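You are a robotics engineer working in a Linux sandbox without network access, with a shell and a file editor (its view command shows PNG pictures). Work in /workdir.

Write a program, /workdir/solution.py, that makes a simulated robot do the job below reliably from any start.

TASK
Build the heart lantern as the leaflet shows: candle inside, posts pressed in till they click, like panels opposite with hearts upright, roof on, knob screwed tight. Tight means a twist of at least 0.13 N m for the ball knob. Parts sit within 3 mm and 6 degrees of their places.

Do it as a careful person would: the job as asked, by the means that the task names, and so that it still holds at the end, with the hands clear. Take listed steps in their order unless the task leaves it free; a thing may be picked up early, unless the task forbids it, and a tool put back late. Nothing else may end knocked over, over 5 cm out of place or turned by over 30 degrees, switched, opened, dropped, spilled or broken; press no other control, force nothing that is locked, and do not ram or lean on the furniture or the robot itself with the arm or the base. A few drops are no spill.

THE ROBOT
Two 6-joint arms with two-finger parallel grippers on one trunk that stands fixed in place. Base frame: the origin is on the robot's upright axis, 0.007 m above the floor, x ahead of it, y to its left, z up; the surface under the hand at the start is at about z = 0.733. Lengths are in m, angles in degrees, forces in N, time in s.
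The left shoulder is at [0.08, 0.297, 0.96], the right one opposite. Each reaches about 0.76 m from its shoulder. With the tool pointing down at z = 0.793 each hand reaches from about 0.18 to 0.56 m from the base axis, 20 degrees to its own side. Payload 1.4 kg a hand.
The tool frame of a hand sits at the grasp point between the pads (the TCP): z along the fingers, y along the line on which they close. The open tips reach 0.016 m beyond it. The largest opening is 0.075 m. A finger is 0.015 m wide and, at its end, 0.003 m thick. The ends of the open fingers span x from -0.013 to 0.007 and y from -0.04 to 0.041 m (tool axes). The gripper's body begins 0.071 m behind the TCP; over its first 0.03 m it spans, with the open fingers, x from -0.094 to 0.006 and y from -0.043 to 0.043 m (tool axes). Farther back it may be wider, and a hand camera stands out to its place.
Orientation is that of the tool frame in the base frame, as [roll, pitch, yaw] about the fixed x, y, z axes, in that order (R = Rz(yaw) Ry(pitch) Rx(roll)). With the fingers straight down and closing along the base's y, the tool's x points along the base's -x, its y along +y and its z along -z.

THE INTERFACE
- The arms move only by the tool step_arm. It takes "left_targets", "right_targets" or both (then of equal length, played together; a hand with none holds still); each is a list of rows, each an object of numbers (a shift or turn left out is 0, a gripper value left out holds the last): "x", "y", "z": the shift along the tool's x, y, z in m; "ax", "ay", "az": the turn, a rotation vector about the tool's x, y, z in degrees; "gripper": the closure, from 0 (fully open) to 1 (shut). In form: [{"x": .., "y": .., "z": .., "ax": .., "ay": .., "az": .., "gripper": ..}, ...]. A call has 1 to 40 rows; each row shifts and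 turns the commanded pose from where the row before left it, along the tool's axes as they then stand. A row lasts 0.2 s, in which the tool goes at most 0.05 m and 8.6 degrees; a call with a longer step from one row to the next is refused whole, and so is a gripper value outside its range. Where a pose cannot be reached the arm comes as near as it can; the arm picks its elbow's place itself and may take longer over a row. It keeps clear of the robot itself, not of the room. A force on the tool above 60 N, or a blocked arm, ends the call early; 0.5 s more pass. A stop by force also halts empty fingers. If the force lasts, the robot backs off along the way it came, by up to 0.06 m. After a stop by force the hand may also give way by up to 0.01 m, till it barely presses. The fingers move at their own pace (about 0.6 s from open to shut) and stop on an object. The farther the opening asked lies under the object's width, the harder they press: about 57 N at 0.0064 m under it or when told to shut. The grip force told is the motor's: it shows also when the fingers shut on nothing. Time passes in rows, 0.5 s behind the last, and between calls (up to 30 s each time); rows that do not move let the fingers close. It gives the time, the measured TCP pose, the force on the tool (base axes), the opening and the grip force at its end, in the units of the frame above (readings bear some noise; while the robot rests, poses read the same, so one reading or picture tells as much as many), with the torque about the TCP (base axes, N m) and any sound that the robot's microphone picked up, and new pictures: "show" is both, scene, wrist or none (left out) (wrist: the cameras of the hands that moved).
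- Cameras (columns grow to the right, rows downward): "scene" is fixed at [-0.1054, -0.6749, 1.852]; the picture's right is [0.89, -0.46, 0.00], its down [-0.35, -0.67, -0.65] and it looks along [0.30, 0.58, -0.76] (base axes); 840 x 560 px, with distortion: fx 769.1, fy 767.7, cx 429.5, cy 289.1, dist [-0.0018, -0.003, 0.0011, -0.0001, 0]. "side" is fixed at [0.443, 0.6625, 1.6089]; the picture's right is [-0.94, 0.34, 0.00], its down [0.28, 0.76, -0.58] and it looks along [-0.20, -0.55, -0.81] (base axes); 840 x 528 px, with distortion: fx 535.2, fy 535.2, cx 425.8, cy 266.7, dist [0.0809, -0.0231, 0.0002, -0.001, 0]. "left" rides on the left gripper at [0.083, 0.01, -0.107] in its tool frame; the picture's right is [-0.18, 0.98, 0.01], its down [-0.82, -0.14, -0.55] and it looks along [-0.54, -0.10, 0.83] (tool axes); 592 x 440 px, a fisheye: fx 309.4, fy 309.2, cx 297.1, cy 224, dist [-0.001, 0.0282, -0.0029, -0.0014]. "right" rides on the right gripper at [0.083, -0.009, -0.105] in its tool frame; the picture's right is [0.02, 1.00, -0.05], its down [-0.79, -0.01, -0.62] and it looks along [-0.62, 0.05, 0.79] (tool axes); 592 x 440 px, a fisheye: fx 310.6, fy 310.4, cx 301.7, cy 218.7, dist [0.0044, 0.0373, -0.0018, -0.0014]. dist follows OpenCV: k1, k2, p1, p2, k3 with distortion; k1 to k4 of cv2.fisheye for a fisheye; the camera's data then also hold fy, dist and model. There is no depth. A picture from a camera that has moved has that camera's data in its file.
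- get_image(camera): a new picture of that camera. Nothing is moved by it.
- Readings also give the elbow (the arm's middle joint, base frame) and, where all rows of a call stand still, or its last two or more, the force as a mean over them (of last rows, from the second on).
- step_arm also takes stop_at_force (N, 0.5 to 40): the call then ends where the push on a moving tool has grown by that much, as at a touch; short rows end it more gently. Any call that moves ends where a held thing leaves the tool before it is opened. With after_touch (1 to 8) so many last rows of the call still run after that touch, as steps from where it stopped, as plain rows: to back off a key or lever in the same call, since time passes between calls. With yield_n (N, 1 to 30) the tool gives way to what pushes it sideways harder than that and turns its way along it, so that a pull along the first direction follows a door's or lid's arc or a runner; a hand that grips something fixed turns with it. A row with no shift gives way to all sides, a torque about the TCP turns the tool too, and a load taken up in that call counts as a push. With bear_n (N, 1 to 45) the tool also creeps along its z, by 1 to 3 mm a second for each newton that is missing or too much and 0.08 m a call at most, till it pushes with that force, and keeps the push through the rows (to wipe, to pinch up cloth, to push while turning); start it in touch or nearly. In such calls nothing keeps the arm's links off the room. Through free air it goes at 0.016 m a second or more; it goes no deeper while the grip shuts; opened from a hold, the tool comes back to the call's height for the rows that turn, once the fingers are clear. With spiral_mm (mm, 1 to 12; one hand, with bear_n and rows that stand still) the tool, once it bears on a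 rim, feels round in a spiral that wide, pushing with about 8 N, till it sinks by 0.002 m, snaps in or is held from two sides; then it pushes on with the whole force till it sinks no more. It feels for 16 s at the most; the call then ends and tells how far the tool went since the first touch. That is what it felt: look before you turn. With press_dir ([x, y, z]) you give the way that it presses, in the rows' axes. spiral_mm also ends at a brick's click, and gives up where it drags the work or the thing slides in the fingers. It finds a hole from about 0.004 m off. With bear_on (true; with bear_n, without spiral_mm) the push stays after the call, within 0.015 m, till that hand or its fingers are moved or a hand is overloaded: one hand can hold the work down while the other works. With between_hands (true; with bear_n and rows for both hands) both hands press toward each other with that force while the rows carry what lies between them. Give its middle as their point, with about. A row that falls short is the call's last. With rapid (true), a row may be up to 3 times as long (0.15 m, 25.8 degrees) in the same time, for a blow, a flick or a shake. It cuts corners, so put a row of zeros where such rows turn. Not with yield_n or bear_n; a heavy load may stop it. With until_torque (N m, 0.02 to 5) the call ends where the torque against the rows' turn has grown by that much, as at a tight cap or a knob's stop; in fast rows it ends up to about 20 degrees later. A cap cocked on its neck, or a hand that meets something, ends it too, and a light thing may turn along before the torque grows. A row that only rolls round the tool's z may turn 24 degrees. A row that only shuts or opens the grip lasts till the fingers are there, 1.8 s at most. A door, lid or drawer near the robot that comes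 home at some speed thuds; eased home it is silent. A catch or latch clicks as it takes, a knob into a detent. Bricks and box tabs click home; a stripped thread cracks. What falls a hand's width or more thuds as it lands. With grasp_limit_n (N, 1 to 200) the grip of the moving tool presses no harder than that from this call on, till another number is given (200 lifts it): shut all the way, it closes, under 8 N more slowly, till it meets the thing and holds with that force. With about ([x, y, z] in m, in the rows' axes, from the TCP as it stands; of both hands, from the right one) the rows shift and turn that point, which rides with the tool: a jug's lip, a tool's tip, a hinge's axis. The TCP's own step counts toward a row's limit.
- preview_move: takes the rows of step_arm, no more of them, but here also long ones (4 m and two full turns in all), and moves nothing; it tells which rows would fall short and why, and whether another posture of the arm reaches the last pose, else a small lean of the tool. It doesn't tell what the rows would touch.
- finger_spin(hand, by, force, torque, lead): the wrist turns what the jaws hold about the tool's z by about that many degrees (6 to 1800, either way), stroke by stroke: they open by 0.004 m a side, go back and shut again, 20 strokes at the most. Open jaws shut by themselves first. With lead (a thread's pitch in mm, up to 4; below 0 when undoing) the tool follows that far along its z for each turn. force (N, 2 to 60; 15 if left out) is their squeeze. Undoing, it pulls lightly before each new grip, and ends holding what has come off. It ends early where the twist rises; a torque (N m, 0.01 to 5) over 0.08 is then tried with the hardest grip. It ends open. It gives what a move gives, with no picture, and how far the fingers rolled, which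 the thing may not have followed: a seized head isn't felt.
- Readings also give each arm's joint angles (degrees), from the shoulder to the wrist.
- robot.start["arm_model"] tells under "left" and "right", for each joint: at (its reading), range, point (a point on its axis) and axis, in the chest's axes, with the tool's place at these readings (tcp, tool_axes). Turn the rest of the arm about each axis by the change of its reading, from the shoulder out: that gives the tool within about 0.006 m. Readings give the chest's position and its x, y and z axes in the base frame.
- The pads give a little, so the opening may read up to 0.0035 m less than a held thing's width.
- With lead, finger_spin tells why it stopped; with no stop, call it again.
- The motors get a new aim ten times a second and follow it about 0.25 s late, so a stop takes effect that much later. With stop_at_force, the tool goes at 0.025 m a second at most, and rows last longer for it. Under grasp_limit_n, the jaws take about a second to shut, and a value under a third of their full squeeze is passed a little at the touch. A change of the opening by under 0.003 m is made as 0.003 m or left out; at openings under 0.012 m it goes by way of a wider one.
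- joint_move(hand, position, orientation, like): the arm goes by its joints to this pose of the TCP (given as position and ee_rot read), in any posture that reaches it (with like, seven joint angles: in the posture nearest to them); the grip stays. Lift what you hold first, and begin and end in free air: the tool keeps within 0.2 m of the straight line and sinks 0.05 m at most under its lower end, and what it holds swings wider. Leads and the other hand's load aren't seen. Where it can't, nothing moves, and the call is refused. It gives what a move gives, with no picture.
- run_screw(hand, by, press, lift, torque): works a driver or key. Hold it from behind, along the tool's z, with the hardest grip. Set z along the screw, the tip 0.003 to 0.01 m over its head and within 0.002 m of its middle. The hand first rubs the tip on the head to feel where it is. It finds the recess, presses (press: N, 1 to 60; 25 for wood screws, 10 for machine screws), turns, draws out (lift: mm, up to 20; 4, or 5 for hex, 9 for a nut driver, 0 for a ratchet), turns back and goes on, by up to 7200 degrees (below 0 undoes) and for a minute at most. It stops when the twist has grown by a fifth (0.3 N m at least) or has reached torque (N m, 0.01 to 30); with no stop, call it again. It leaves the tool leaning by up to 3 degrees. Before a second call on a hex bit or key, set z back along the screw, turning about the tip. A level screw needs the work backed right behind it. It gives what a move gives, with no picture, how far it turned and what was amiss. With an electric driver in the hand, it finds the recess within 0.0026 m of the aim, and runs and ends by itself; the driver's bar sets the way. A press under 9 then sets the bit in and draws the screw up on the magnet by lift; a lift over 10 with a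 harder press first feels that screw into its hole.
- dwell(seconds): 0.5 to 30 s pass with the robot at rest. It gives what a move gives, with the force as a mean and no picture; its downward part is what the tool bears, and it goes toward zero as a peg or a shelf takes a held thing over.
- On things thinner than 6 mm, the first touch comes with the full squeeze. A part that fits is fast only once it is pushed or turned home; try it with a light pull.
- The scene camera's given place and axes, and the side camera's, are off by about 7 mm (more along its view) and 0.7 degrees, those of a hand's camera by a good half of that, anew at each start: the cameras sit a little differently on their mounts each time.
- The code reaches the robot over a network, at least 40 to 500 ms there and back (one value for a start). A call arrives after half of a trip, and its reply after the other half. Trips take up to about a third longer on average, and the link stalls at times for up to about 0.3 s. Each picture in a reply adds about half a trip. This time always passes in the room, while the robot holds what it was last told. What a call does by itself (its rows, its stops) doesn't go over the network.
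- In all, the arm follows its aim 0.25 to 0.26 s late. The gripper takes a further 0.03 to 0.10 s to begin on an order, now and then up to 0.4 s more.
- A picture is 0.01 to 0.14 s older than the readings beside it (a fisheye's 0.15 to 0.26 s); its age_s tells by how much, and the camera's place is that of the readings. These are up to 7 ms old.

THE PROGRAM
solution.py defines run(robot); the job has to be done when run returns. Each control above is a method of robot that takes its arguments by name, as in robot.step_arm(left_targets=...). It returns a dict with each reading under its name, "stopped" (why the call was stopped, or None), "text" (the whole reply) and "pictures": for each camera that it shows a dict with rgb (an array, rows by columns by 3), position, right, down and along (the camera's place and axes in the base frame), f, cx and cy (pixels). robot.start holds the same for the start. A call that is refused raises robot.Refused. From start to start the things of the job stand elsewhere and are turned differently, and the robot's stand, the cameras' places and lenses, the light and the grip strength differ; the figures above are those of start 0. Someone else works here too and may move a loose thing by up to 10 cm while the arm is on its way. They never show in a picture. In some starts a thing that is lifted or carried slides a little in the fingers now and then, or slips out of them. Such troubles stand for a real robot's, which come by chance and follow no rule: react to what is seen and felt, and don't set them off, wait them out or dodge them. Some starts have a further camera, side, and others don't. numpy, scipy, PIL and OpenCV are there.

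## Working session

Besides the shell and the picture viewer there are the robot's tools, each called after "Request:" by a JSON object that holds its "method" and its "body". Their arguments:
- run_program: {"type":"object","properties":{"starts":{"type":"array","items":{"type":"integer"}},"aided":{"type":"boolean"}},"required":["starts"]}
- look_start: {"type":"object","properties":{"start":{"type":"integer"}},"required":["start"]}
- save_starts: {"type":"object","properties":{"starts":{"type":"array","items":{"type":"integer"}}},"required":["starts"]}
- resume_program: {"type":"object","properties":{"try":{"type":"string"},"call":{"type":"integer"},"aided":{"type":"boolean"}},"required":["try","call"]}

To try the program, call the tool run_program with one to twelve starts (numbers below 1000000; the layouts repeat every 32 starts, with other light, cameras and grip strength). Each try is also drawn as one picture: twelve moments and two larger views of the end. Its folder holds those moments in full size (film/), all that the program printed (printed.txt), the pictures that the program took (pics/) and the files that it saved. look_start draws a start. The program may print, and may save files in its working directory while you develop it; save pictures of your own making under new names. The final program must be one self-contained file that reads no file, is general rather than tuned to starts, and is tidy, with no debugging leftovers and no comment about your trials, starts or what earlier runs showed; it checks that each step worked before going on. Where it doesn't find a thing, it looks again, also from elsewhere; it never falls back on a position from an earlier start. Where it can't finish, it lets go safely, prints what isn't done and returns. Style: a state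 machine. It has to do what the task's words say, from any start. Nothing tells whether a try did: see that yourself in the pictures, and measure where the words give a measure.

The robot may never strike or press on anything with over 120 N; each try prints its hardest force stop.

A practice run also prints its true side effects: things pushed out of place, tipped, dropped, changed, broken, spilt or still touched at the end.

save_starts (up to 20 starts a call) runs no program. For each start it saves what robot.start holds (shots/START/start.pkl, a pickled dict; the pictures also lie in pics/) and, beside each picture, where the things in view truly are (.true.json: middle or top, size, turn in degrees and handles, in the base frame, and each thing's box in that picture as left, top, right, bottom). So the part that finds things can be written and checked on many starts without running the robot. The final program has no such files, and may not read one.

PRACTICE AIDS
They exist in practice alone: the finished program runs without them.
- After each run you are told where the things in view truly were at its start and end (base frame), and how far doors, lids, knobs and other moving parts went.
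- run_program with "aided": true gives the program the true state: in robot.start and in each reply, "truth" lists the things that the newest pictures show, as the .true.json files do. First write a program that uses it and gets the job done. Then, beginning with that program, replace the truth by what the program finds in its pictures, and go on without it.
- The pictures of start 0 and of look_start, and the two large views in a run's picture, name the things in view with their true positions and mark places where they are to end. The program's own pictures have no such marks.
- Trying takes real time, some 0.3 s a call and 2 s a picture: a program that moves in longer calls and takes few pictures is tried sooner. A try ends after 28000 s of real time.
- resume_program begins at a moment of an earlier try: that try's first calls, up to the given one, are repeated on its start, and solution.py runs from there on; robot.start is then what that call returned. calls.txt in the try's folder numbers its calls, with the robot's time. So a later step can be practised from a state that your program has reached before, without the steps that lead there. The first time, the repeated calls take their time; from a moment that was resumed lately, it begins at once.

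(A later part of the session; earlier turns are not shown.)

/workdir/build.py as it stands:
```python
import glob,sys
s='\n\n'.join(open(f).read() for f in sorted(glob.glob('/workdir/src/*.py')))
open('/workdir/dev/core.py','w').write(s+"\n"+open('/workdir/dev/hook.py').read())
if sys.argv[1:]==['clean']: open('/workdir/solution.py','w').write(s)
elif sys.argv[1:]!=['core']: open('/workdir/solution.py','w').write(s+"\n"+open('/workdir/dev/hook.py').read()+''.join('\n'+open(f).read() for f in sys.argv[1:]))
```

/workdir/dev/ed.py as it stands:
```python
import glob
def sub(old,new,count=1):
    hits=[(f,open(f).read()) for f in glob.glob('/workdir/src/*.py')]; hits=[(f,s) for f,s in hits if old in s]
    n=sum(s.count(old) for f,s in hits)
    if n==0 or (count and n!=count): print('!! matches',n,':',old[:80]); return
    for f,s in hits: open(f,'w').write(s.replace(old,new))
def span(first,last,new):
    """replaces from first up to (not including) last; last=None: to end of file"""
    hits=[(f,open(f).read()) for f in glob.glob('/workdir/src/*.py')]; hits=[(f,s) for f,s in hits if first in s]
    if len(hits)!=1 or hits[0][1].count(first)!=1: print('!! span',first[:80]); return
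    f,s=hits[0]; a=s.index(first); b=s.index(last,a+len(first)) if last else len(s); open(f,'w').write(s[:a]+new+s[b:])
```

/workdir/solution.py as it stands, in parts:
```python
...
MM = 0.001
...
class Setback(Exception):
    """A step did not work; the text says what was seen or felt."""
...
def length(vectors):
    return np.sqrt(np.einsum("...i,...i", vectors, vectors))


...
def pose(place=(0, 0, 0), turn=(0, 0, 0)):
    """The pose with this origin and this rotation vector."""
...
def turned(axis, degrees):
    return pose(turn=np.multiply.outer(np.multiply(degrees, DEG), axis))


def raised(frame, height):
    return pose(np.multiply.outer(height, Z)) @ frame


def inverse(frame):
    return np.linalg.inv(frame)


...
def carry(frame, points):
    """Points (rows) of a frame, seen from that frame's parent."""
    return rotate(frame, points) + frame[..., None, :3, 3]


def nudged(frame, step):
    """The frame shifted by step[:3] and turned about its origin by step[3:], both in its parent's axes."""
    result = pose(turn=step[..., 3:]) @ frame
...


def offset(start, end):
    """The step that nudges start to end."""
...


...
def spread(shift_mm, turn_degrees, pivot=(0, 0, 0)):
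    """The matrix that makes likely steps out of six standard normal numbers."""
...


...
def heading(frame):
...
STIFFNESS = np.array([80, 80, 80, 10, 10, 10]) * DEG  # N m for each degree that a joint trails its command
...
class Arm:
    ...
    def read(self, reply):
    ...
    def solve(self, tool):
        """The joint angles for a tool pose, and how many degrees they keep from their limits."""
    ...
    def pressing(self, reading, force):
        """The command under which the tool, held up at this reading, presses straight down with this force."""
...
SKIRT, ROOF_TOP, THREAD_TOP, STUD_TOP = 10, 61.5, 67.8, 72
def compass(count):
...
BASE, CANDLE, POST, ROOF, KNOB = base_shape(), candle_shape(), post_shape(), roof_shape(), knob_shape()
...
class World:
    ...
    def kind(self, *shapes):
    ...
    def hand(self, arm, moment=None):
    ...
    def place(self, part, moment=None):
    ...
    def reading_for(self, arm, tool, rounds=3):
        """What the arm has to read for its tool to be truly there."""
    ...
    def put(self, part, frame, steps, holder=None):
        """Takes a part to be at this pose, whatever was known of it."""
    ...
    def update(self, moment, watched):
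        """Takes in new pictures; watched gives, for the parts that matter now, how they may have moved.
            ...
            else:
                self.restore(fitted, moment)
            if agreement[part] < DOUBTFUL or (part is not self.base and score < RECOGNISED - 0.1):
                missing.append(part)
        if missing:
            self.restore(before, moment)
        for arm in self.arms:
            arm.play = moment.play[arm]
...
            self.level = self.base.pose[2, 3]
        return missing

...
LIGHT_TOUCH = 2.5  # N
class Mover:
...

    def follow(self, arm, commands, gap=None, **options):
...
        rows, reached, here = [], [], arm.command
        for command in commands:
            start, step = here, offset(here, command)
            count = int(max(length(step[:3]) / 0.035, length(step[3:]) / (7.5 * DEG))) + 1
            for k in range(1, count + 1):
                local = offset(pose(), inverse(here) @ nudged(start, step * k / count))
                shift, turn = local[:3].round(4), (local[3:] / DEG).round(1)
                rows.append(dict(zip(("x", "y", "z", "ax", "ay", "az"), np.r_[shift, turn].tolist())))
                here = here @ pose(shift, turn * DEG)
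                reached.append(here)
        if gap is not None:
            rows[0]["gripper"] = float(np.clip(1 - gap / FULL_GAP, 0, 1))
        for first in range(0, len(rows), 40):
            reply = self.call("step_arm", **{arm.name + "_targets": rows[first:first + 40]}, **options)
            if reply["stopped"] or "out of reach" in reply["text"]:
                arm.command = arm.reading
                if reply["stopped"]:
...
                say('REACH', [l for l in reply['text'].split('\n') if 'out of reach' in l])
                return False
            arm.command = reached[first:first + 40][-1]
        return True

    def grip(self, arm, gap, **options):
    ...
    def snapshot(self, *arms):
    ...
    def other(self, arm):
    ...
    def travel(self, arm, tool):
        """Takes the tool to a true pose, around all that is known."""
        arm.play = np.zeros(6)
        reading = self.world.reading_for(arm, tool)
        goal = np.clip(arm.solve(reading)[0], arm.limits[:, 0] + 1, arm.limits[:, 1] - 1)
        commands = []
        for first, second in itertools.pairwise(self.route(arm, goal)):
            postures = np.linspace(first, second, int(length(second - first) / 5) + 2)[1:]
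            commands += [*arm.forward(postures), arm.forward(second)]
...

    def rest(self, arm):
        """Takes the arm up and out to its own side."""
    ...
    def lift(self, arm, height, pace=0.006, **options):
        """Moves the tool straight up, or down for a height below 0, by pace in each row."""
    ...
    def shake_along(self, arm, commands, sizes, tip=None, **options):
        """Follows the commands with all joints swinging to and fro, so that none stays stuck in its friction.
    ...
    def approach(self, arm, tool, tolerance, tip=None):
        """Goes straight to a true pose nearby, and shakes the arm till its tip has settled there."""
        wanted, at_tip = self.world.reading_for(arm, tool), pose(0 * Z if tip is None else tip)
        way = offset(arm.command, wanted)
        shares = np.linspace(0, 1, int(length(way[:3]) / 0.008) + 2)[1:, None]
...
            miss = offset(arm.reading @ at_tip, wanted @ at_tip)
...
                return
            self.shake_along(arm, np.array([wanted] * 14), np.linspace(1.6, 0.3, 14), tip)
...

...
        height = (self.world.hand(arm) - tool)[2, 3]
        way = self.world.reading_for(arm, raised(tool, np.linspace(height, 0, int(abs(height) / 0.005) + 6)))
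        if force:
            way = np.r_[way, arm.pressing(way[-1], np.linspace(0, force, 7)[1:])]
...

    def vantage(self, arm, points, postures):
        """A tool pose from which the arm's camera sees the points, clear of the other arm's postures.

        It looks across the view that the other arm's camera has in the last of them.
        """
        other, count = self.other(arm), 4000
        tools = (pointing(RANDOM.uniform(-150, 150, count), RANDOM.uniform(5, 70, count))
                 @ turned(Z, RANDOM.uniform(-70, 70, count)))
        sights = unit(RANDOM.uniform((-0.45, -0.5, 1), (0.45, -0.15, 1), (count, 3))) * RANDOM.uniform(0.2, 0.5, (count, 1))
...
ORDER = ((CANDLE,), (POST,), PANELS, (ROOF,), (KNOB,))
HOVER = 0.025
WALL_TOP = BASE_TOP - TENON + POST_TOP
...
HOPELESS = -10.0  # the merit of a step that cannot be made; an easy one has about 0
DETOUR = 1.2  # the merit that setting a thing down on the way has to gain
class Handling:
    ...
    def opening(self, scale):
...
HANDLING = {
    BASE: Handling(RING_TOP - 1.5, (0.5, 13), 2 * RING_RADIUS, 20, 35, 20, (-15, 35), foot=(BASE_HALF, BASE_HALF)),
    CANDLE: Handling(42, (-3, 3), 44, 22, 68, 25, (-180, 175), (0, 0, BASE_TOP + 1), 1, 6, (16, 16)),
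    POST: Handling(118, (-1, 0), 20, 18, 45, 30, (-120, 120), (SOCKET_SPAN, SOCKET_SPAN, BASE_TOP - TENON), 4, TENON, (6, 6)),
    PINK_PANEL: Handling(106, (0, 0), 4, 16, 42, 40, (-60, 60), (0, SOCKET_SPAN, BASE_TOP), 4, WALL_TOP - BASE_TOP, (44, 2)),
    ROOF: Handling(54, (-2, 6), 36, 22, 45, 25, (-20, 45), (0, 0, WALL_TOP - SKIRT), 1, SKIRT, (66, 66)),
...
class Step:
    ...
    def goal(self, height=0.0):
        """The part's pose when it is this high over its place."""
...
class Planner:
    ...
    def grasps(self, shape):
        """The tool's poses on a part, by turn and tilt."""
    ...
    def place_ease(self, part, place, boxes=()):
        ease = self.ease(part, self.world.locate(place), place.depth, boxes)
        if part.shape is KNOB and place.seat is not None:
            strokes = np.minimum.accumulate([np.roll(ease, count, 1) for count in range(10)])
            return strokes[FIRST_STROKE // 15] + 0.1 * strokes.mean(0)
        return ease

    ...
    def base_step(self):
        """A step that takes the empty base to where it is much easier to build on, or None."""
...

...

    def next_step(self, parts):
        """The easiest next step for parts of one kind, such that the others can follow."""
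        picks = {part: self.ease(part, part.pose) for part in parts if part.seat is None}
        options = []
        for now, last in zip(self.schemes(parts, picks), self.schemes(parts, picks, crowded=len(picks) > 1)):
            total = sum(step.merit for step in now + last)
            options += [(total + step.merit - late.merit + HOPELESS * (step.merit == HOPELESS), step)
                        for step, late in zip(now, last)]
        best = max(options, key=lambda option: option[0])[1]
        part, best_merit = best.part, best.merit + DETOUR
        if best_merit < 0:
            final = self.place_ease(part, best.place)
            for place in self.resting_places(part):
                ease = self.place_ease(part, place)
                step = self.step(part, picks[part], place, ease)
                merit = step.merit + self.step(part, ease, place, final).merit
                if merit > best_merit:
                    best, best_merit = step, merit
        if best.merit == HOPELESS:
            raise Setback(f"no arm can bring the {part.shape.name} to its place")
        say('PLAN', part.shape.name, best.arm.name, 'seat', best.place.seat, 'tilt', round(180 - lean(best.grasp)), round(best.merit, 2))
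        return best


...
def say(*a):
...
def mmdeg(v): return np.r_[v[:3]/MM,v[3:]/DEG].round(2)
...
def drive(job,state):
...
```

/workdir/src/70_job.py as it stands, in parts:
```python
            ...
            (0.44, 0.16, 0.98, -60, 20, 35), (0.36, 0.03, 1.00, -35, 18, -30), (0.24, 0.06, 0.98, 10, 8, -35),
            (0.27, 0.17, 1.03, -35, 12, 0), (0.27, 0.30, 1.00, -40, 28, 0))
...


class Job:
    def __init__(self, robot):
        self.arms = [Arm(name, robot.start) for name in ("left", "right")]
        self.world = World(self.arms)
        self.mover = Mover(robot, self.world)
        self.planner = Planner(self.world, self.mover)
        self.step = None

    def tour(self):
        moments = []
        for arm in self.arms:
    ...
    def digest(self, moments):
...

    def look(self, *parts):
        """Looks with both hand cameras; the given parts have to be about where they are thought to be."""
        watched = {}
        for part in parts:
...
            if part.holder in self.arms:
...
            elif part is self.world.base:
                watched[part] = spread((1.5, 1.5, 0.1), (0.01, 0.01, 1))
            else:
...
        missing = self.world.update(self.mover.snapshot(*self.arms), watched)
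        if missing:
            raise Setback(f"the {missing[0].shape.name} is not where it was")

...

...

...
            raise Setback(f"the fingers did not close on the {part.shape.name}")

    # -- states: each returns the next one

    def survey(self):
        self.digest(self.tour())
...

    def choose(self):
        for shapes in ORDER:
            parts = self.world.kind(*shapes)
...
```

```bash
cd /workdir && cat > /tmp/e.py <<'EOF'
from ed import *
sub('''        self.level = self.base.pose[2, 3]
        return missing''','''        if self.base.holder is None:
            self.level = self.base.pose[2, 3]
        return missing''')
span('    def follow(self, arm, commands','        rows, reached, here','''    def follow(self, arm, commands, gap=None, **options):
        """Leads the arm through these commanded poses; tells whether they were all within its reach."""
''')
sub('''                arm.command = arm.reading
                return reply["stopped"] or "out of reach"
            arm.command = reached[first:first + 40][-1]
        return None''','''                arm.command = arm.reading
                if reply["stopped"]:
                    raise Setback(f"the {arm.name} arm was stopped: {reply['stopped']}")
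                say('REACH', [l for l in reply['text'].split('\\n') if 'out of reach' in l])
                return False
            arm.command = reached[first:first + 40][-1]
        return True''')
sub('''        stopped = self.follow(arm, commands)
        if stopped:
            raise Setback(f"the {arm.name} arm was stopped on its way: {stopped}")
''','''        if not self.follow(arm, commands):
            raise Setback(f"the {arm.name} arm fell short on its way")
''')
span('''        stopped = self.follow(arm, nudged(arm.command, shares * way))''','''    def vantage''','''        if not self.follow(arm, nudged(arm.command, shares * way)):
            raise Setback(f"the {arm.name} arm fell short of its aim")
        for attempt in range(5):
            miss = offset(arm.reading @ at_tip, wanted @ at_tip)
            if length(miss * (1, 1, 0.5, 0.04, 0.04, 0.04)) < tolerance * (1 + 0.2 * attempt):
                return
            self.shake_along(arm, np.array([wanted] * 14), np.linspace(1.6, 0.3, 14), tip)
        say('   approach', mmdeg(offset(arm.reading @ at_tip, wanted @ at_tip)).round(1))

    def slide(self, part, frame, force=0.0):
        """Slides a held part straight up or down to a pose, and bears on it there with the force."""
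        arm, tool = part.holder, frame @ inverse(part.pose)
        height = (self.world.hand(arm) - tool)[2, 3]
        way = self.world.reading_for(arm, raised(tool, np.linspace(height, 0, int(abs(height) / 0.005) + 6)))
        if force:
            way = np.r_[way, arm.pressing(way[-1], np.linspace(0, force, 7)[1:])]
        self.shake_along(arm, way, 0.8, part.pose[:3, 3])

''')
sub('''    def next_step(self, parts):''','''    def stroke(self, knob):
        """The arm, and the tool's poses on the knob, for the longest easy clockwise stroke."""
        ease, tilts = self.ease(knob, self.world.place(knob)), HANDLING[KNOB].tilts
        runs = np.minimum.accumulate([np.roll(ease, count, 1) for count in range(13)])
        merits = runs + np.log(np.arange(13) + 0.01)[:, None, None, None] - np.abs(tilts - 11) / 10
        count, side, first, tilt = np.unravel_index(merits.argmax(), merits.shape)
        say('STROKE', side, 15 * count, tilts[tilt], runs[count, side, first, tilt])
        return self.world.arms[side], self.grasps(KNOB)[first, tilt], 15 * count

    def next_step(self, parts):''')
span('    def look(self, *parts):',None,'''    def look(self, *parts):
        """Looks with both hand cameras; the given parts have to be about where they are thought to be."""
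        watched = {}
        for part in parts:
            turns = part.shape is not KNOB
            if part.holder in self.arms:
                watched[part] = spread((1, 0.1, 1), np.multiply((0.1, 1, 0.1), turns), -part.pose[:3, 3])
            elif part is self.world.base:
                watched[part] = spread((1.5, 1.5, 0.1), (0.01, 0.01, 1))
            else:
                watched[part] = spread((1, 1, 0.5), np.multiply((0.5, 0.5, 1.5), turns))
        missing = self.world.update(self.mover.snapshot(*self.arms), watched)
        if missing:
            raise Setback(f"the {missing[0].shape.name} is not where it was")

    def look_at_work(self):
        self.look(self.step.part, *[self.world.base] * (self.step.place.seat is not None))

    def watch(self, arm, points, tools):
        """Brings the other arm's camera to where it sees the points while this arm works in these poses."""
        watcher = self.mover.other(arm)
        self.mover.travel(watcher, self.mover.vantage(watcher, points, arm.solve(tools)[0]))

    def shut(self, arm, part):
        self.mover.grip(arm, 0)
        say('   gap', arm.gap, round(HANDLING[part.shape].width * self.world.scale, 1), ROBOT.last[arm.name+'_finger_force'])
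        if not -5 < arm.gap / MM - HANDLING[part.shape].width * self.world.scale < 3:
            raise Setback(f"the fingers did not close on the {part.shape.name}")

    # -- states: each returns the next one

    def survey(self):
        self.digest(self.tour())
        say('SURVEY', round(self.world.scale, 3), [(p.shape.name, round(p.score, 2)) for p in self.world.parts[1:] if p.score < .5])
        self.step = self.planner.base_step()
        return self.reach if self.step else self.choose

    def choose(self):
        for shapes in ORDER:
            parts = self.world.kind(*shapes)
            if any(part.seat is None for part in parts):
                self.step = self.planner.next_step(parts)
                return self.reach
        return self.set_on

    def reach(self):
        step, mover = self.step, self.mover
        mover.grip(step.arm, step.opening)
        mover.travel(step.arm, raised(step.part.pose @ step.grasp, step.hover))
        self.look(step.part)
        return self.take

    def take(self):
        step, mover, world = self.step, self.mover, self.world
        arm, part = step.arm, step.part
        mover.approach(arm, raised(part.pose @ step.grasp, step.hover), 2 * MM)
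        mover.approach(arm, part.pose @ step.grasp, 1.2 * MM)
        self.look(part)
        slip = offset(pose(), inverse(world.hand(arm)) @ part.pose @ step.grasp)
        self.shut(arm, part)
        held = nudged(pose(), slip * (1, 0, 1, 0, 1, 0)) @ inverse(step.grasp)
        turns = np.multiply((0.4, 1, 0.5), part.shape is not KNOB)
        world.put(part, held, spread((1, 0.4, 1), turns, -held[:3, 3]), arm)
        mover.lift(arm, step.clear, 0.004)
        self.look(part)
        return self.line_up

    def line_up(self):
        step, mover = self.step, self.mover
        depth = step.place.depth
        mover.travel(step.arm, step.tool(depth + HOVER))
        tools = step.tool(np.array([depth + HOVER, 0, depth]))
        if step.part.shape is KNOB:
            tools = np.r_[step.goal() @ turned(Z, (-30, -FIRST_STROKE)) @ inverse(step.part.pose), tools]
        self.watch(step.arm, carry(step.goal(depth), step.corners), tools)
        self.look_at_work()
        mover.approach(step.arm, step.tool(depth + 8 * MM), 1.5 * MM, step.part.pose[:3, 3])
        self.look_at_work()
        return self.insert

    def insert(self):
        step, mover = self.step, self.mover
        part, depth, aside = step.part, step.place.depth, np.zeros(3)
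        mover.text = ""
        for attempt in itertools.count(1) if depth else ():
            mover.slide(part, pose(aside) @ step.goal(depth - SINK), LIGHT_TOUCH)
            miss = offset(step.goal(depth), self.world.place(part))
            say('   PECK', mmdeg(miss).round(1))
            if miss[2] < -SINK:
                break
            aside[:2] -= 0.4 * miss[:2]
            mover.slide(part, step.goal(depth + 8 * MM))
            if attempt == 8:
                raise Setback(f"the {part.shape.name} does not go in")
            self.look_at_work()
        mover.slide(part, step.goal(), LIGHT_TOUCH)
        say('   down', mmdeg(offset(step.goal(), self.world.place(part))).round(1))
        if step.place.seat is None:
            return self.release
        return {POST: self.press, KNOB: self.start_thread}.get(part.shape, self.release)

    def press(self):
        arm, mover = self.step.arm, self.mover
        touch, force = arm.reading, LIGHT_TOUCH
        while "snap" not in mover.text and force < 30:
            mover.follow(arm, arm.pressing(touch, force + np.arange(1, 4)))
            force += 3
        say('   pressed', force, 'snap' in mover.text)
        mover.follow(arm, arm.pressing(touch, np.linspace(force, LIGHT_TOUCH, 6)))
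        return self.release

    def start_thread(self):
        step = self.step
        tools = step.goal() @ turned(Z, -np.arange(0, FIRST_STROKE + 1, 3)) @ inverse(step.part.pose)
        self.mover.follow(step.arm, [step.arm.pressing(tool, 1.5) for tool in self.world.reading_for(step.arm, tools)])
        return self.release

    def release(self):
        step, mover, world = self.step, self.mover, self.world
        arm, part = step.arm, step.part
        mover.follow(arm, [arm.pressing(arm.reading, 0.5)] * 2)
        holder = None if step.place.seat is None else world.base
        frame = inverse(holder.pose) @ world.place(part) if holder else world.place(part)
        if part.shape in (BASE, KNOB):
            frame = pose((*frame[:2, 3], step.place.frame[2, 3])) @ turned(Z, heading(frame))
        world.put(part, frame, spread(1, {BASE: (0, 0, 1), KNOB: 0}.get(part.shape, 1)), holder)
        mover.grip(arm, step.opening)
        mover.lift(arm, step.hover + 0.01)
        self.look_at_work()
        say('   SITS', mmdeg(offset(step.place.frame, part.pose)))
        part.seat = step.place.seat
        mover.rest(mover.other(arm))
        mover.rest(arm)
        return self.choose

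    def set_on(self):
        knob, = self.world.kind(KNOB)
        arm, grasp, sweep = self.stroke = self.planner.stroke(knob)
        frame, handling = self.world.place(knob), HANDLING[KNOB]
        self.mover.grip(arm, handling.opening(self.world.scale))
        self.mover.travel(arm, raised(frame @ grasp, handling.hover * MM))
        self.watch(arm, carry(frame, compass(4) * 0.015), frame @ turned(Z, np.linspace(-sweep, 0, 7)) @ grasp)
        self.look(self.world.base, *self.world.kind(ROOF, KNOB))
        self.twists = []
        return self.screw

    def screw(self):
        mover, world = self.mover, self.world
        (arm, grasp, sweep), (roof, knob) = self.stroke, world.kind(ROOF, KNOB)

        def readings(angles):
            return world.reading_for(arm, world.place(knob) @ turned(Z, -np.asarray(angles)) @ grasp)

        mover.approach(arm, world.place(knob) @ grasp, 1.5 * MM)
        self.look(world.base, roof, knob)
        say('   knob on roof', (inverse(roof.pose) @ knob.pose)[:3, 3] / world.scale / MM - Z * ROOF_TOP, 'base', heading(world.base.pose).round(1))
        mover.approach(arm, world.place(knob) @ grasp, 1 * MM)
        self.shut(arm, knob)
        angle, twist, log = 0, 0, []
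        while angle < sweep and twist < 0.31:
            way = np.linspace(angle, min(angle + (15 if twist < 0.15 else 3), sweep), 4)[1:]
            mover.follow(arm, [arm.pressing(reading, 1.5 if twist < 0.15 else 4) for reading in readings(way)])
            angle = way[-1]
            rates = np.diff(arm.solve(readings([angle, angle + 1]))[0], axis=0)[0]
            work = rates @ (STIFFNESS * (arm.solve(arm.command)[0] - arm.angles))
            twist = arm.torque[2]
            log.append(f'{angle:.0f}:{twist * 100:.0f}/{work * 100:.0f}')
            twist = abs(twist)
        say('   twist', *log)
        self.twists.append(twist)
        mover.follow(arm, [arm.reading] * 2)
        mover.grip(arm, HANDLING[KNOB].opening(world.scale))
        if twist >= 0.31 or len(self.twists) * sweep > 3600:
            mover.lift(arm, HANDLING[KNOB].hover * MM)
            self.look(world.base, roof, knob)
            say('   knob on roof', (inverse(roof.pose) @ knob.pose)[:3, 3] / world.scale / MM - Z * ROOF_TOP, 'base', heading(world.base.pose).round(1))
            mover.rest(mover.other(arm))
            mover.rest(arm)
            return None
        mover.follow(arm, readings(np.linspace(angle, 0, int(angle / 6) + 2)))
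        return self.screw


def run(robot):
    job = Job(robot)
    state = job.survey
    while state:
        state = state()
''')
sub('''

class Job:''','''SINK = 2.5 * MM  # a part that sinks this far below the mouth of its place has gone in


class Job:''')
sub('''(0.27, 0.30, 1.00, -40, 28, 0))SINK''','''(0.27, 0.30, 1.00, -40, 28, 0))
SINK''',0)
sub('''HOPELESS = -10.0''','''FIRST_STROKE = 60  # degrees by which the knob is turned onto its thread before it is let go
HOPELESS = -10.0''')
sub('strokes[4] +','strokes[FIRST_STROKE // 15] +')
EOF
PYTHONPATH=dev python3 /tmp/e.py
cat > dev/x.py <<'EOF'
def _run(robot):
    job=Job(robot); drive(job,job.survey)
EOF
python3 build.py dev/x.py && python3 -c "import ast;ast.parse(open('solution.py').read())"; head -12 src/70_job.py; grep -n "rep\|TRUE" runs/024_start26/dbg.txt | head -5; head -20 runs/024_start26/dbg.txt
```

```text
!! matches 0 : (0.27, 0.30, 1.00, -40, 28, 0))SINK
# ---------------------------------------------------------------- the job

# Where the left hand surveys the table from (the right one mirrors it): x, y, z, heading, tilt, roll.
LOOKOUTS = ((0.26, 0.30, 1.00, 0, 4, 0), (0.33, 0.42, 0.99, -40, 22, 15), (0.46, 0.30, 0.99, -15, 22, -25),
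            (0.44, 0.16, 0.98, -60, 20, 35), (0.36, 0.03, 1.00, -35, 18, -30), (0.24, 0.06, 0.98, 10, 8, -35),
            (0.27, 0.17, 1.03, -35, 12, 0), (0.27, 0.30, 1.00, -40, 28, 0))
SINK = 2.5 * MM  # a part that sinks this far below the mouth of its place has gone in


class Job:
    def __init__(self, robot):
        self.arms = [Arm(name, robot.start) for name in ("left", "right")]
6:527 TRUE [(102.0, 0), (22.0, 0)]
7:540 TRUE [(101.0, 0), (-157.0, 0)]
14:549 TRUE [(101.0, 0), (-157.0, 0)]
15:562 TRUE [(101.0, 0), (24.0, 0)]
23:572 TRUE [(101.0, 0), (24.0, 0)]
523   look base [0.83 0.59 0.19] [-0.6 1.1 0.1 0 0 0.3] roof [0.81 0.83 0.7] [-0.7 -1.8 -0.2 0 -0.1 0.1] knob [0.91 0] [0 -1.3 1.1 0 0 0] 
523 knob on roof [0.69 0.47 1.37]
523 61.20000000000002
525    approach 0 [0.3 -0.2 -1.3 0 0.2 -0.4]
526     shut [2. -2.5 -0.2] lag [0 0 0 0 0.1 0.1] [3. -1.5 -0.1] [-0.02 0 -0.02] 0.0268 []
527 TRUE [(102.0, 0), (22.0, 0)]
540 TRUE [(101.0, 0), (-157.0, 0)]
544   look base [0.87 0] [0.2 -0.1 0.1 0 0 -0.3] roof [0.88 0] [1.2 0.7 -0.1 0 -0.1 -1.2] knob [0.93 0] [0.3 0.3 -0.3 0 0 0] 
544 knob on roof [-0.12 0.02 1.16]
544 -119.60000000000002
546    approach 0 [-0.4 0.8 1.9 0.3 0.1 0.2]
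547    approach 1 [0.2 -0.2 0.3 0 0.1 -0.2]
548     shut [1.3 -3.6 0.7] lag [0.2 -0.3 0.3 -0.2 0 0.1] [0.9 0.2 0.1] [-0.03 -0.04 0.04] 0.0272 []
549 TRUE [(101.0, 0), (-157.0, 0)]
562 TRUE [(101.0, 0), (24.0, 0)]
566   look base [0.89 0] [0.4 0 0.1 0 0 -0.2] roof [0.87 0] [0 0.1 0 0.1 0 0.2] knob [0.93 0] [0.2 0.3 -0.2 0 0 0] 
566 knob on roof [0.09 0.36 0.93]
566 -119.60000000000002
568    approach 0 [1.1 0.2 1.3 0 -0.2 0.6]
569    approach 1 [-0.6 -1.2 0.1 0 0 -0.2]
```

Request:
{"method": "run_program", "body": {"starts": [0,1,2,3]}}

```text
start 0: the program ran to its end; ended at 534 s after 258 calls; force stops 1, the hardest at 109 N; side effects: the hand isn't clear of lantern post; picture: runs/025_start0/film.png
truly, at the start (base frame, m): lantern base middle [0.402, 0.194, 0.758], turned 76.0 degrees; flameless candle middle [0.28, 0.068, 0.785], turned 42.0 degrees; lantern panel middle [0.319, 0.303, 0.811], turned 0.0 degrees; lantern panel middle [0.305, 0.376, 0.811], turned 0.0 degrees; lantern panel middle [0.305, 0.491, 0.811], turned 180.0 degrees; lantern panel middle [0.308, 0.412, 0.811], turned -1.0 degrees; lantern roof middle [0.366, -0.203, 0.779], turned -76.0 degrees; lantern post middle [0.508, -0.159, 0.82], turned -81.0 degrees; lantern post middle [0.505, -0.096, 0.82], turned 99.0 degrees; lantern post middle [0.502, -0.033, 0.82], turned -174.0 degrees; lantern post middle [0.498, 0.03, 0.82], turned -87.0 degrees; ball knob middle [0.181, 0.248, 0.756], turned 86.0 degrees; lantern project board middle [0.338, 0.171, 0.737], turned -78.0 degrees; panel rack middle [0.305, 0.405, 0.756], turned 90.0 degrees; lantern leaflet middle [0.667, 0.228, 0.865], turned -90.0 degrees; post rack middle [0.503, -0.064, 0.752],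 turned 93.0 degrees
truly, at the end (base frame, m): lantern base middle [0.402, 0.166, 0.758], turned 26.0 degrees; flameless candle middle [0.403, 0.166, 0.81], turned -135.0 degrees; lantern panel middle [0.319, 0.303, 0.811], turned 0.0 degrees; lantern panel middle [0.305, 0.376, 0.811], turned 0.0 degrees; lantern panel middle [0.305, 0.491, 0.811], turned 180.0 degrees; lantern panel middle [0.308, 0.412, 0.811], turned -1.0 degrees; lantern roof middle [0.366, -0.203, 0.779], turned -76.0 degrees; lantern post middle [0.332, 0.19, 0.824], turned -64.0 degrees; lantern post middle [0.494, -0.099, 0.82], turned 97.0 degrees; lantern post middle [0.472, 0.142, 0.825], turned 117.0 degrees; lantern post middle [0.427, 0.236, 0.824], turned -64.0 degrees; ball knob middle [0.181, 0.249, 0.756], turned 86.0 degrees; lantern project board middle [0.338, 0.171, 0.737], turned -78.0 degrees; panel rack middle [0.305, 0.405, 0.756], turned 90.0 degrees; post rack middle [0.491, -0.068, 0.752], turned 95.0 degrees; lantern leaflet middle [0.667, 0.228, 0.865], turned -90.0 degrees
e=state()
  File "solution.py", line 1604, in release
    mover.grip(arm, step.opening)
    ~~~~~~~~~~^^^^^^^^^^^^^^^^^^^
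  File "solution.py", line 1011, in grip
    self.follow(arm, [arm.command] * 3, gap, **options)
    ~~~~~~~~~~~^^^^^^^^^^^^^^^^^^^^^^^^^^^^^^^^^^^^^^^^
  File "solution.py", line 1004, in follow
    raise Setback(f"the {arm.name} arm was stopped: {reply['stopped']}")
<run_path>.Setback: the right arm was stopped: stopped in row 2 (right hand): the force on the tool passed its limit at 109 N (the readings are from after the stop); the commanded pose is now the measured one

start 1: the program ran to its end; ended at 225 s after 104 calls; force stops 0; side effects: lantern post is still touched; picture: runs/025_start1/film.png
truly, at the start (base frame, m): lantern base middle [0.379, 0.089, 0.762], turned -170.0 degrees; flameless candle middle [0.557, 0.174, 0.788], turned 4.0 degrees; lantern panel middle [0.366, 0.244, 0.813], turned -17.0 degrees; lantern panel middle [0.383, 0.297, 0.813], turned -17.0 degrees; lantern panel middle [0.399, 0.35, 0.813], turned -17.0 degrees; lantern panel middle [0.415, 0.403, 0.813], turned -17.0 degrees; lantern roof middle [0.359, -0.104, 0.783], turned -79.0 degrees; lantern post middle [0.613, -0.241, 0.822], turned -68.0 degrees; lantern post middle [0.59, -0.185, 0.822], turned -68.0 degrees; lantern post middle [0.567, -0.129, 0.822], turned -68.0 degrees; lantern post middle [0.544, -0.073, 0.822], turned -68.0 degrees; ball knob middle [0.608, 0.034, 0.76], turned 172.0 degrees; lantern project board middle [0.433, 0.076, 0.742], turned -76.0 degrees; panel rack middle [0.391, 0.324, 0.76], turned 73.0 degrees
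truly, at the end (base frame, m): lantern base middle [0.379, 0.09, 0.762], turned -170.0 degrees; flameless candle middle [0.379, 0.09, 0.812], turned 23.0 degrees; lantern panel middle [0.366, 0.244, 0.813], turned -17.0 degrees; lantern panel middle [0.383, 0.297, 0.813], turned -17.0 degrees; lantern panel middle [0.399, 0.35, 0.813], turned -17.0 degrees; lantern panel middle [0.415, 0.403, 0.813], turned -17.0 degrees; lantern roof middle [0.359, -0.104, 0.783], turned -79.0 degrees; lantern post middle [0.613, -0.241, 0.822], turned -68.0 degrees; lantern post middle [0.59, -0.185, 0.822], turned -68.0 degrees; lantern post middle [0.567, -0.129, 0.822], turned -68.0 degrees; lantern post middle [0.318, 0.129, 0.862], turned 9.0 degrees; ball knob middle [0.608, 0.034, 0.76], turned 172.0 degrees; lantern project board middle [0.433, 0.076, 0.742], turned -76.0 degrees; panel rack middle [0.391, 0.324, 0.76], turned 73.0 degrees; post rack middle [0.578, -0.157, 0.757], turned 112.0 degrees; lantern leaflet middle [0.758, 0.151, 0.864], turned -76.0 degrees
^^^^^^^^^^^^^^^^^^^^^^^^^^^^^^^^^^^^^^^^^^^^^^^^^^
  File "solution.py", line 1499, in watch
    self.mover.travel(watcher, self.mover.vantage(watcher, points, arm.solve(tools)[0]))
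    ~~~~~~~~~~~~~~~~~^^^^^^^^^^^^^^^^^^^^^^^^^^^^^^^^^^^^^^^^^^^^^^^^^^^^^^^^^^^^^^^^^^^
  File "solution.py", line 1111, in travel
    for first, second in itertools.pairwise(self.route(arm, goal)):
                                            ~~~~~~~~~~^^^^^^^^^^^
  File "solution.py", line 1103, in route
    raise Setback(f"the {arm.name} arm finds no free way")
<run_path>.Setback: the left arm finds no free way

start 2: the program ran to its end; ended at 1405 s after 852 calls; force stops 0; side effects: none; picture: runs/025_start2/film.png
truly, at the start (base frame, m): lantern base middle [0.375, -0.019, 0.773], turned -97.0 degrees; flameless candle middle [0.412, 0.313, 0.798], turned -117.0 degrees; lantern panel middle [0.568, 0.153, 0.823], turned 94.0 degrees; lantern panel middle [0.53, 0.156, 0.823], turned 95.0 degrees; lantern panel middle [0.422, 0.146, 0.823], turned 95.0 degrees; lantern panel middle [0.476, 0.151, 0.823], turned 95.0 degrees; lantern roof middle [0.334, -0.331, 0.793], turned 8.0 degrees; lantern post middle [0.498, -0.424, 0.832], turned -89.0 degrees; lantern post middle [0.497, -0.365, 0.832], turned -173.0 degrees; lantern post middle [0.496, -0.306, 0.832], turned -5.0 degrees; lantern post middle [0.495, -0.247, 0.832], turned -89.0 degrees; ball knob middle [0.382, -0.207, 0.772], turned -71.0 degrees; post rack middle [0.496, -0.335, 0.768], turned 91.0 degrees; lantern project board middle [0.432, -0.053, 0.754], turned -101.0 degrees; panel rack middle [0.503, 0.154, 0.772], turned -175.0 degrees
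truly, at the end (base frame, m): lantern base middle [0.377, -0.02, 0.773], turned -98.0 degrees; flameless candle middle [0.377, -0.019, 0.822], turned -135.0 degrees; lantern panel middle [0.426, -0.027, 0.839], turned 82.0 degrees; lantern panel middle [0.37, -0.068, 0.839], turned 172.0 degrees; lantern panel middle [0.384, 0.029, 0.839], turned 172.0 degrees; lantern panel middle [0.328, -0.012, 0.839], turned 82.0 degrees; lantern roof middle [0.377, -0.02, 0.925], turned -9.0 degrees; lantern post middle [0.419, -0.075, 0.835], turned -98.0 degrees; lantern post middle [0.321, -0.061, 0.835], turned 171.0 degrees; lantern post middle [0.335, 0.036, 0.835], turned 82.0 degrees; lantern post middle [0.433, 0.022, 0.835], turned -98.0 degrees; ball knob middle [0.377, -0.02, 0.964], turned 95.0 degrees; post rack middle [0.496, -0.335, 0.768], turned 91.0 degrees; panel rack middle [0.503, 0.153, 0.772], turned -175.0 degrees

start 3: the program ran to its end; ended at 680 s after 328 calls; force stops 0; side effects: none; picture: runs/025_start3/film.png
truly, at the start (base frame, m): lantern base middle [0.414, -0.138, 0.765], turned -128.0 degrees; flameless candle middle [0.542, -0.157, 0.791], turned 54.0 degrees; lantern panel middle [0.491, 0.189, 0.817], turned 173.0 degrees; lantern panel middle [0.478, 0.107, 0.817], turned -174.0 degrees; lantern panel middle [0.472, 0.024, 0.817], turned 173.0 degrees; lantern panel middle [0.478, 0.079, 0.817], turned 173.0 degrees; lantern roof middle [0.278, -0.47, 0.786], turned 110.0 degrees; lantern post middle [0.438, -0.462, 0.825], turned -107.0 degrees; lantern post middle [0.456, -0.405, 0.825], turned -11.0 degrees; lantern post middle [0.473, -0.347, 0.825], turned 162.0 degrees; lantern post middle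 [0.491, -0.289, 0.825], turned 67.0 degrees; ball knob middle [0.307, -0.05, 0.764], turned 29.0 degrees; post rack middle [0.464, -0.376, 0.76], turned 73.0 degrees; lantern project board middle [0.416, -0.137, 0.746], turned -101.0 degrees; panel rack middle [0.481, 0.106, 0.764], turned -97.0 degrees
truly, at the end (base frame, m): lantern base middle [0.414, -0.137, 0.765], turned -128.0 degrees; flameless candle middle [0.414, -0.137, 0.815], turned 101.0 degrees; lantern panel middle [0.445, -0.098, 0.833], turned 142.0 degrees; lantern panel middle [0.48, 0.135, 0.794], turned 172.0 degrees; lantern panel middle [0.374, -0.106, 0.833], turned -128.0 degrees; lantern panel middle [0.478, 0.073, 0.817], turned 172.0 degrees; lantern roof middle [0.278, -0.47, 0.786], turned 110.0 degrees; lantern post middle [0.405, -0.067, 0.828], turned -39.0 degrees; lantern post middle [0.484, -0.129, 0.828], turned 142.0 degrees; lantern post middle [0.422, -0.208, 0.828], turned 52.0 degrees; lantern post middle [0.343, -0.146, 0.828], turned -38.0 degrees; ball knob middle [0.307, -0.05, 0.764], turned 29.0 degrees; panel rack middle [0.482, 0.101, 0.764], turned -98.0 degrees; lantern project board middle [0.416, -0.137, 0.746], turned -101.0 degrees; lantern leaflet middle [0.708, -0.197, 0.869], turned -96.0 degrees
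Traceback (most recent call last):
  File "solution.py", line 1715, in run
    try: _G['_run'](ROBOT)
         ~~~~~~~~~~^^^^^^^
  File "solution.py", line 1734, in _run
    job=Job(robot); drive(job,job.survey)
                    ~~~~~^^^^^^^^^^^^^^^^
  File "solution.py", line 1729, in drive
    state=state()
  File "solution.py", line 1527, in reach
    self.look(step.part)
    ~~~~~~~~~^^^^^^^^^^^
  File "solution.py", line 1491, in look
    raise Setback(f"the {missing[0].shape.name} is not where it was")
<run_path>.Setback: the pink panel is not where it was
```

```bash
cd /workdir && grep -v "STATE" runs/025_start0/dbg.txt | cut -c1-190 | head -120
```

```text
50 SURVEY 1.051 []
50 PROSPECTS -12.0
50    best -1.5
55   look base [0.86 0] [-0.2 0.2 0 0 0 -0.1] 
61   look base [0.82 0.82 0.91] [0.2 1. 0 0 0 0.2] 
62    gap 0.0551 56.7 57.0
66   look base [0.82 0.81 0.8] [0.1 -0.3 0.4 0.2 0 -0.4] 
71   look base [0.84 0.82 0.75] [0 0 0.1 0 0 0] 
77    approach [9.4 -2.4 8.2 -0.2 -1.9 0]
80   look base [0.87 0] [-0.9 0 0.1 0.1 -1.8 0] 
81    down [-5.9 -0.8 -0.7 -0.4 1.2 0.1]
87   look base [0.9 0] [0.8 0.6 0 0 0 0] 
87    SITS [-5.3 -0.51 -0.04 0 0 0.05]
89 PLAN candle left seat 0 tilt 15 -0.0
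94   look candle [0.94 0] [0.1 0 0.3 0 0 0] 
101   look candle [0.94 0] [0.2 0.1 0.2 -0.3 0.5 0] 
102    gap 0.0458 46.2 57.0
106   look candle [0.87 0] [-0.1 0 0.2 0.1 -0.4 0] 
111   look candle [0.9 0] [-0.4 0 0.8 0 0.3 0] base [0.86 0] [0.1 0.2 0 0 0 0] 
115   look candle [0.91 0] [0.1 0 0 0 0.2 0] base [0.87 0] [-0.2 -0.1 0 0 0 0.1] 
116    PECK [-1.1 0.7 -5.1 -0.1 0.3 0.1]
117    down [-0.5 -0.6 0.6 0.1 0.1 0]
123   look candle [0.85 0.83 0.74] [0.2 0.9 -0.2 0.4 -0.2 0] base [0.89 0] [0 0 0 0 0 -0.1] 
123    SITS [-0.22 0.44 0.7 0.45 -0.08 0.06]
125 PLAN post left seat 0 tilt 15 -0.0
130   look post [0.58 0.91 0.82] [5.8 2. 2.2 0.2 -0.3 -0.4] 
137   look post [0.46 0.84 0.77] [-6.2 -2. -0.6 -0.4 -0.5 -0.6] 
138    gap 0.0202 21.0 57.2
142   look post [0.9 0] [-0.1 -0.4 0.6 0.3 0.4 0] 
147   look post [0.79 0.82 0.7] [0 0.1 0.6 -0.2 0.5 -0.2] base [0.89 0] [-0.4 -0.2 0 0 0 0.1] 
152   look post [0.74 0.77 0.69] [0 0.1 -0.2 -0.1 0 -0.1] base [0.89 0] [0 0.1 0.1 0 0 -0.1] 
153    PECK [-0.4 0 -7.8 0 0.4 0.1]
154    down [0.2 0.5 1.1 -0.2 0.1 0.2]
161 SOUND heard: snap
161    pressed 23.5 True
168   look post [0.77 0.77 0.73] [-0.3 0 0.4 0.4 -0.3 0.8] base [0.85 0] [0.1 -0.2 0 0 0 0.1] 
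168    SITS [0.02 0.4 0.04 0.04 -0.05 1.05]
170 PLAN post left seat 3 tilt 30 -0.06
175   look post [0.92 0] [-0.1 0.1 0.3 -0.1 -0.2 -0.6] 
181   look post [0.83 0.83 0.74] [0.1 -0.1 0 -0.1 -0.2 -0.2] 
182    gap 0.0202 21.0 57.5
186   look post [0.72 0.56 0.64] [-1. 0.4 -1.4 -0.1 -0.1 0.1] 
191   look post [0.87 0] [0.1 0 -0.2 -0.1 0.2 -0.1] base [0.84 0.84 0.57] [0 0.1 0 0 0 0] 
196   look post [0.88 0] [0.1 0 -0.2 0 0 0] base [0.83 0.82 0.5] [0 -0.2 0.1 0 0 0] 
197    PECK [-1. 0.6 -8.6 0.2 0.1 -0.2]
198    down [0 1. 0.8 0.3 0.1 0]
208    pressed 32.5 False
215   look post [0.9 0] [0.5 -0.7 0.1 -0.5 0.1 0] base [0.86 0] [0 -0.1 0 0 0 0] 
215    SITS [-0.22 0.1 1.36 -0.31 0.21 -0.08]
217 PLAN post right seat 1 tilt 35 -0.11
222   look post [0.93 0] [-0.2 0.1 0 0.1 0 -0.9] 
228   look post [0.89 0] [0 0 0.1 0 0 -0.4] 
229    gap 0.0203 21.0 57.5
233   look post [0.79 0.66 0.64] [-0.3 -0.6 0 0.2 -0.1 -0.2] 
238   look post [0.8 0.72 0.72] [0.3 0.1 -0.3 0 0.1 0] base [0.77 0.77 0.44] [0 -0.3 -0.3 0 0 0] 
243   look post [0.8 0.74 0.71] [0 0 0 0 0.1 0.1] base [0.77 0.74 0.47] [0.4 0 -0.1 0 0 0] 
244    PECK [-0.5 -0.7 -11.4 -0.4 0.3 0]
245    down [0.4 -1. 1. -0.1 -0.1 0.2]
252 REACH ["right hand out of reach, approached as far as the arm can: row 2 (row 2: the arm would meet the robot's body; short by 0.006 m and 1.0 degrees)"]
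253 REACH ["right hand out of reach, approached as far as the arm can: row 1 (row 1: the arm would meet the robot's body; short by 0.03 m and 5.0 degrees)"]
254 REACH ["right hand out of reach, approached as far as the arm can: row 1 (row 1: the arm would meet the robot's body; short by 0.033 m and 6.0 degrees)"]
255 REACH ["right hand out of reach, approached as far as the arm can: row 1 (row 1: the arm would meet the robot's body; short by 0.031 m and 5.0 degrees)"]
255    pressed 32.5 False
256 REACH ["right hand out of reach, approached as far as the arm can: row 1 (row 1: the arm would meet the robot's body; short by 0.032 m and 6.0 degrees)"]
258 STOP stopped in row 2 (right hand): the force on the tool passed its limit at 109 N (the readings are from after the stop); the commanded pose is now the measured one
258 SOUND heard: snap
258 Traceback (most recent call last):
  File "solution.py", line 1715, in run
    try: _G['_run'](ROBOT)
         ~~~~~~~~~~^^^^^^^
  File "solution.py", line 1734, in _run
    job=Job(robot); drive(job,job.survey)
                    ~~~~~^^^^^^^^^^^^^^^^
  File "solution.py", line 1729, in drive
    state=state()
  File "solution.py", line 1604, in release
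    mover.grip(arm, step.opening)
    ~~~~~~~~~~^^^^^^^^^^^^^^^^^^^
  File "solution.py", line 1011, in grip
    self.follow(arm, [arm.command] * 3, gap, **options)
    ~~~~~~~~~~~^^^^^^^^^^^^^^^^^^^^^^^^^^^^^^^^^^^^^^^^
  File "solution.py", line 1004, in follow
    raise Setback(f"the {arm.name} arm was stopped: {reply['stopped']}")
<run_path>.Setback: the right arm was stopped: stopped in row 2 (right hand): the force on the tool passed its limit at 109 N (the readings are from after the stop); the commanded pose is no
```

```bash
cd /workdir && grep -E "twist|knob on|STROKE|SITS|PLAN|PECK|pressed|SOUND|STOP|REACH|approach" runs/025_start2/dbg.txt | cut -c1-200
```

```text
50 PLAN candle left seat 0 tilt 15 -0.0
80    PECK [-0.8 0.7 -5.6 0.4 0.1 -0.1]
87    SITS [-0.33 0.63 0.36 0.53 0.29 -0.1]
89 PLAN post right seat 0 tilt 20 -0.01
117    PECK [-0.1 -1.3 -10.4 -0.2 0.2 -0.2]
121 SOUND heard: snap
121    pressed 11.5 True
128    SITS [-0.15 -0.1 -0.04 -0.11 -0.22 -0.29]
130 PLAN post right seat 1 tilt 15 -0.0
157    PECK [0.3 -0.8 -9.6 -0.5 0.2 0.2]
160 SOUND heard: snap
160    pressed 8.5 True
167    SITS [0.16 -0.08 -0.24 0.04 -0.11 -0.2]
169 PLAN post right seat 2 tilt 15 -0.0
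196    PECK [-0.1 -0.7 -7.3 -0.2 0.2 -0.4]
201 SOUND heard: snap
201    pressed 14.5 True
208    SITS [0.06 0.25 -0.07 0.02 -0.19 -0.32]
210 PLAN post right seat 3 tilt 15 -0.0
237    PECK [-0.3 -0.2 -9. -0.3 0.4 -0.3]
242 SOUND heard: snap
242    pressed 14.5 True
249    SITS [0.21 -0.13 -0.16 -0.08 -0.18 -0.38]
251 PLAN pink panel left seat 0 tilt 25 -0.03
280    PECK [-2.1 0.6 -10.9 0.7 0.9 -0.2]
287    SITS [-0.57 -1.33 0.12 -0.5 0.2 -0.04]
289 PLAN grey panel left seat 1 tilt 25 -0.06
317    PECK [-1. 1.1 -11.9 0.8 0.5 0]
324    SITS [0.7 0.62 -0.2 -0.28 -0.42 0.13]
326 PLAN pink panel left seat 2 tilt 35 -0.11
354    PECK [-2.4 1. -10.6 0.8 0.7 -0.1]
361    SITS [-0.68 1.39 -0.83 0.64 -0.08 -0.08]
363 PLAN grey panel left seat 3 tilt 45 -0.31
393    PECK [-0.9 2. -12.6 0.9 0.3 -0.1]
400    SITS [-0.35 0.16 0.88 -0.01 0.25 0.09]
402 PLAN roof right seat 0 tilt 20 -0.01
430    approach [2.5 1.2 6.7 0.7 -0.9 -0.1]
434    PECK [-0.9 -0.8 -9.3 -0.2 0.8 -0.1]
441    SITS [-0.67 0.34 -0.07 0.04 0.04 0.03]
443 PLAN knob right seat 0 tilt 30 -0.16
470    PECK [0.1 -1.1 -4.6 -0.2 0.3 -0.1]
478    SITS [0.34 -0.33 -0.36 0 0 -59.57]
480 STROKE 1 90 20.0 -0.13932369786040225
490    knob on roof [-0.01 -0.13 6.42] base -8.1
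499    twist 15:7/12 30:5/11 45:7/9 60:8/14 75:9/51 90:7/37
506    knob on roof [0.1 -0.24 6.24] base -8.1
514    twist 15:6/17 30:10/9 45:2/10 60:8/11 75:8/24 90:8/36
521    knob on roof [0.1 -0.27 5.88] base -8.1
529    twist 15:7/14 30:6/11 45:6/4 60:7/17 75:9/25 90:5/13
537    knob on roof [0.02 -0.22 5.68] base -8.1
545    twist 15:4/33 30:7/16 45:7/10 60:7/9 75:9/33 90:8/62
552    knob on roof [0.05 -0.24 5.46] base -8.1
560    twist 15:7/5 30:9/13 45:1/9 60:4/15 75:6/13 90:6/46
568    knob on roof [-0.01 -0.33 5.33] base -8.1
576    twist 15:6/26 30:9/22 45:8/18 60:5/22 75:8/30 90:7/54
583    knob on roof [0.09 -0.33 5.02] base -8.1
591    twist 15:8/21 30:3/18 45:8/8 60:5/14 75:6/34 90:7/33
598    knob on roof [0.01 -0.32 4.63] base -8.2
606    twist 15:8/15 30:7/21 45:5/15 60:7/14 75:4/33 90:8/14
613    knob on roof [-0.06 -0.13 4.36] base -8.2
622    twist 15:8/12 30:8/14 45:8/5 60:8/18 75:1/34 90:0/19
629    knob on roof [0.1 -0.14 4.12] base -8.2
638    twist 15:5/16 30:6/7 45:7/12 60:8/21 75:4/48 90:5/51
645    knob on roof [-0.02 -0.1 3.81] base -8.2
653    twist 15:10/3 30:4/12 45:3/11 60:5/15 75:9/28 90:9/43
660    knob on roof [-0.01 -0.11 3.52] base -8.3
669    twist 15:6/-1 30:6/11 45:10/6 60:8/17 75:1/21 90:5/13
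676    knob on roof [-0.06 -0.03 3.23] base -8.3
685    twist 15:5/19 30:5/17 45:7/12 60:9/16 75:3/27 90:8/28
692    knob on roof [0.05 0.02 2.96] base -8.3
701    twist 15:3/12 30:7/9 45:8/17 60:4/15 75:10/35 90:9/29
708    knob on roof [0.03 -0.12 2.92] base -8.3
718    twist 15:10/31 30:4/13 45:9/10 60:8/17 75:11/23 90:9/48
725    knob on roof [-0.02 -0.06 2.5] base -8.3
733    twist 15:5/16 30:3/12 45:7/13 60:4/16 75:4/32 90:9/24
740    knob on roof [-0.05 -0.03 2.23] base -8.3
749    twist 15:10/27 30:6/2 45:8/12 60:9/8 75:4/23 90:10/49
756    knob on roof [0.02 -0.07 2.06] base -8.4
766    twist 15:7/18 30:7/11 45:6/7 60:5/28 75:9/33 90:2/7
773    knob on roof [-0.09 -0.11 1.78] base -8.4
781    twist 15:5/7 30:8/14 45:8/10 60:11/15 75:5/-3 90:4/3
788    knob on roof [-0.01 -0.11 1.59] base -8.4
796    twist 15:10/20 30:8/11 45:9/6 60:8/15 75:7/11 90:11/25
803    knob on roof [0.07 -0.12 1.44] base -8.4
811    twist 15:8/12 30:6/16 45:10/7 60:11/16 75:9/33 90:9/63
818    knob on roof [0.02 -0.1 1.12] base -8.4
827    twist 15:9/16 30:9/13 45:13/11 60:5/24 75:4/12 90:6/49
834    knob on roof [0.02 -0.11 0.89] base -8.5
844    twist 15:7/20 30:4/15 45:4/14 60:20/18 63:12/30 78:20/54 81:39/73
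850    knob on roof [0.41 0.16 0.14] base -8.9
```

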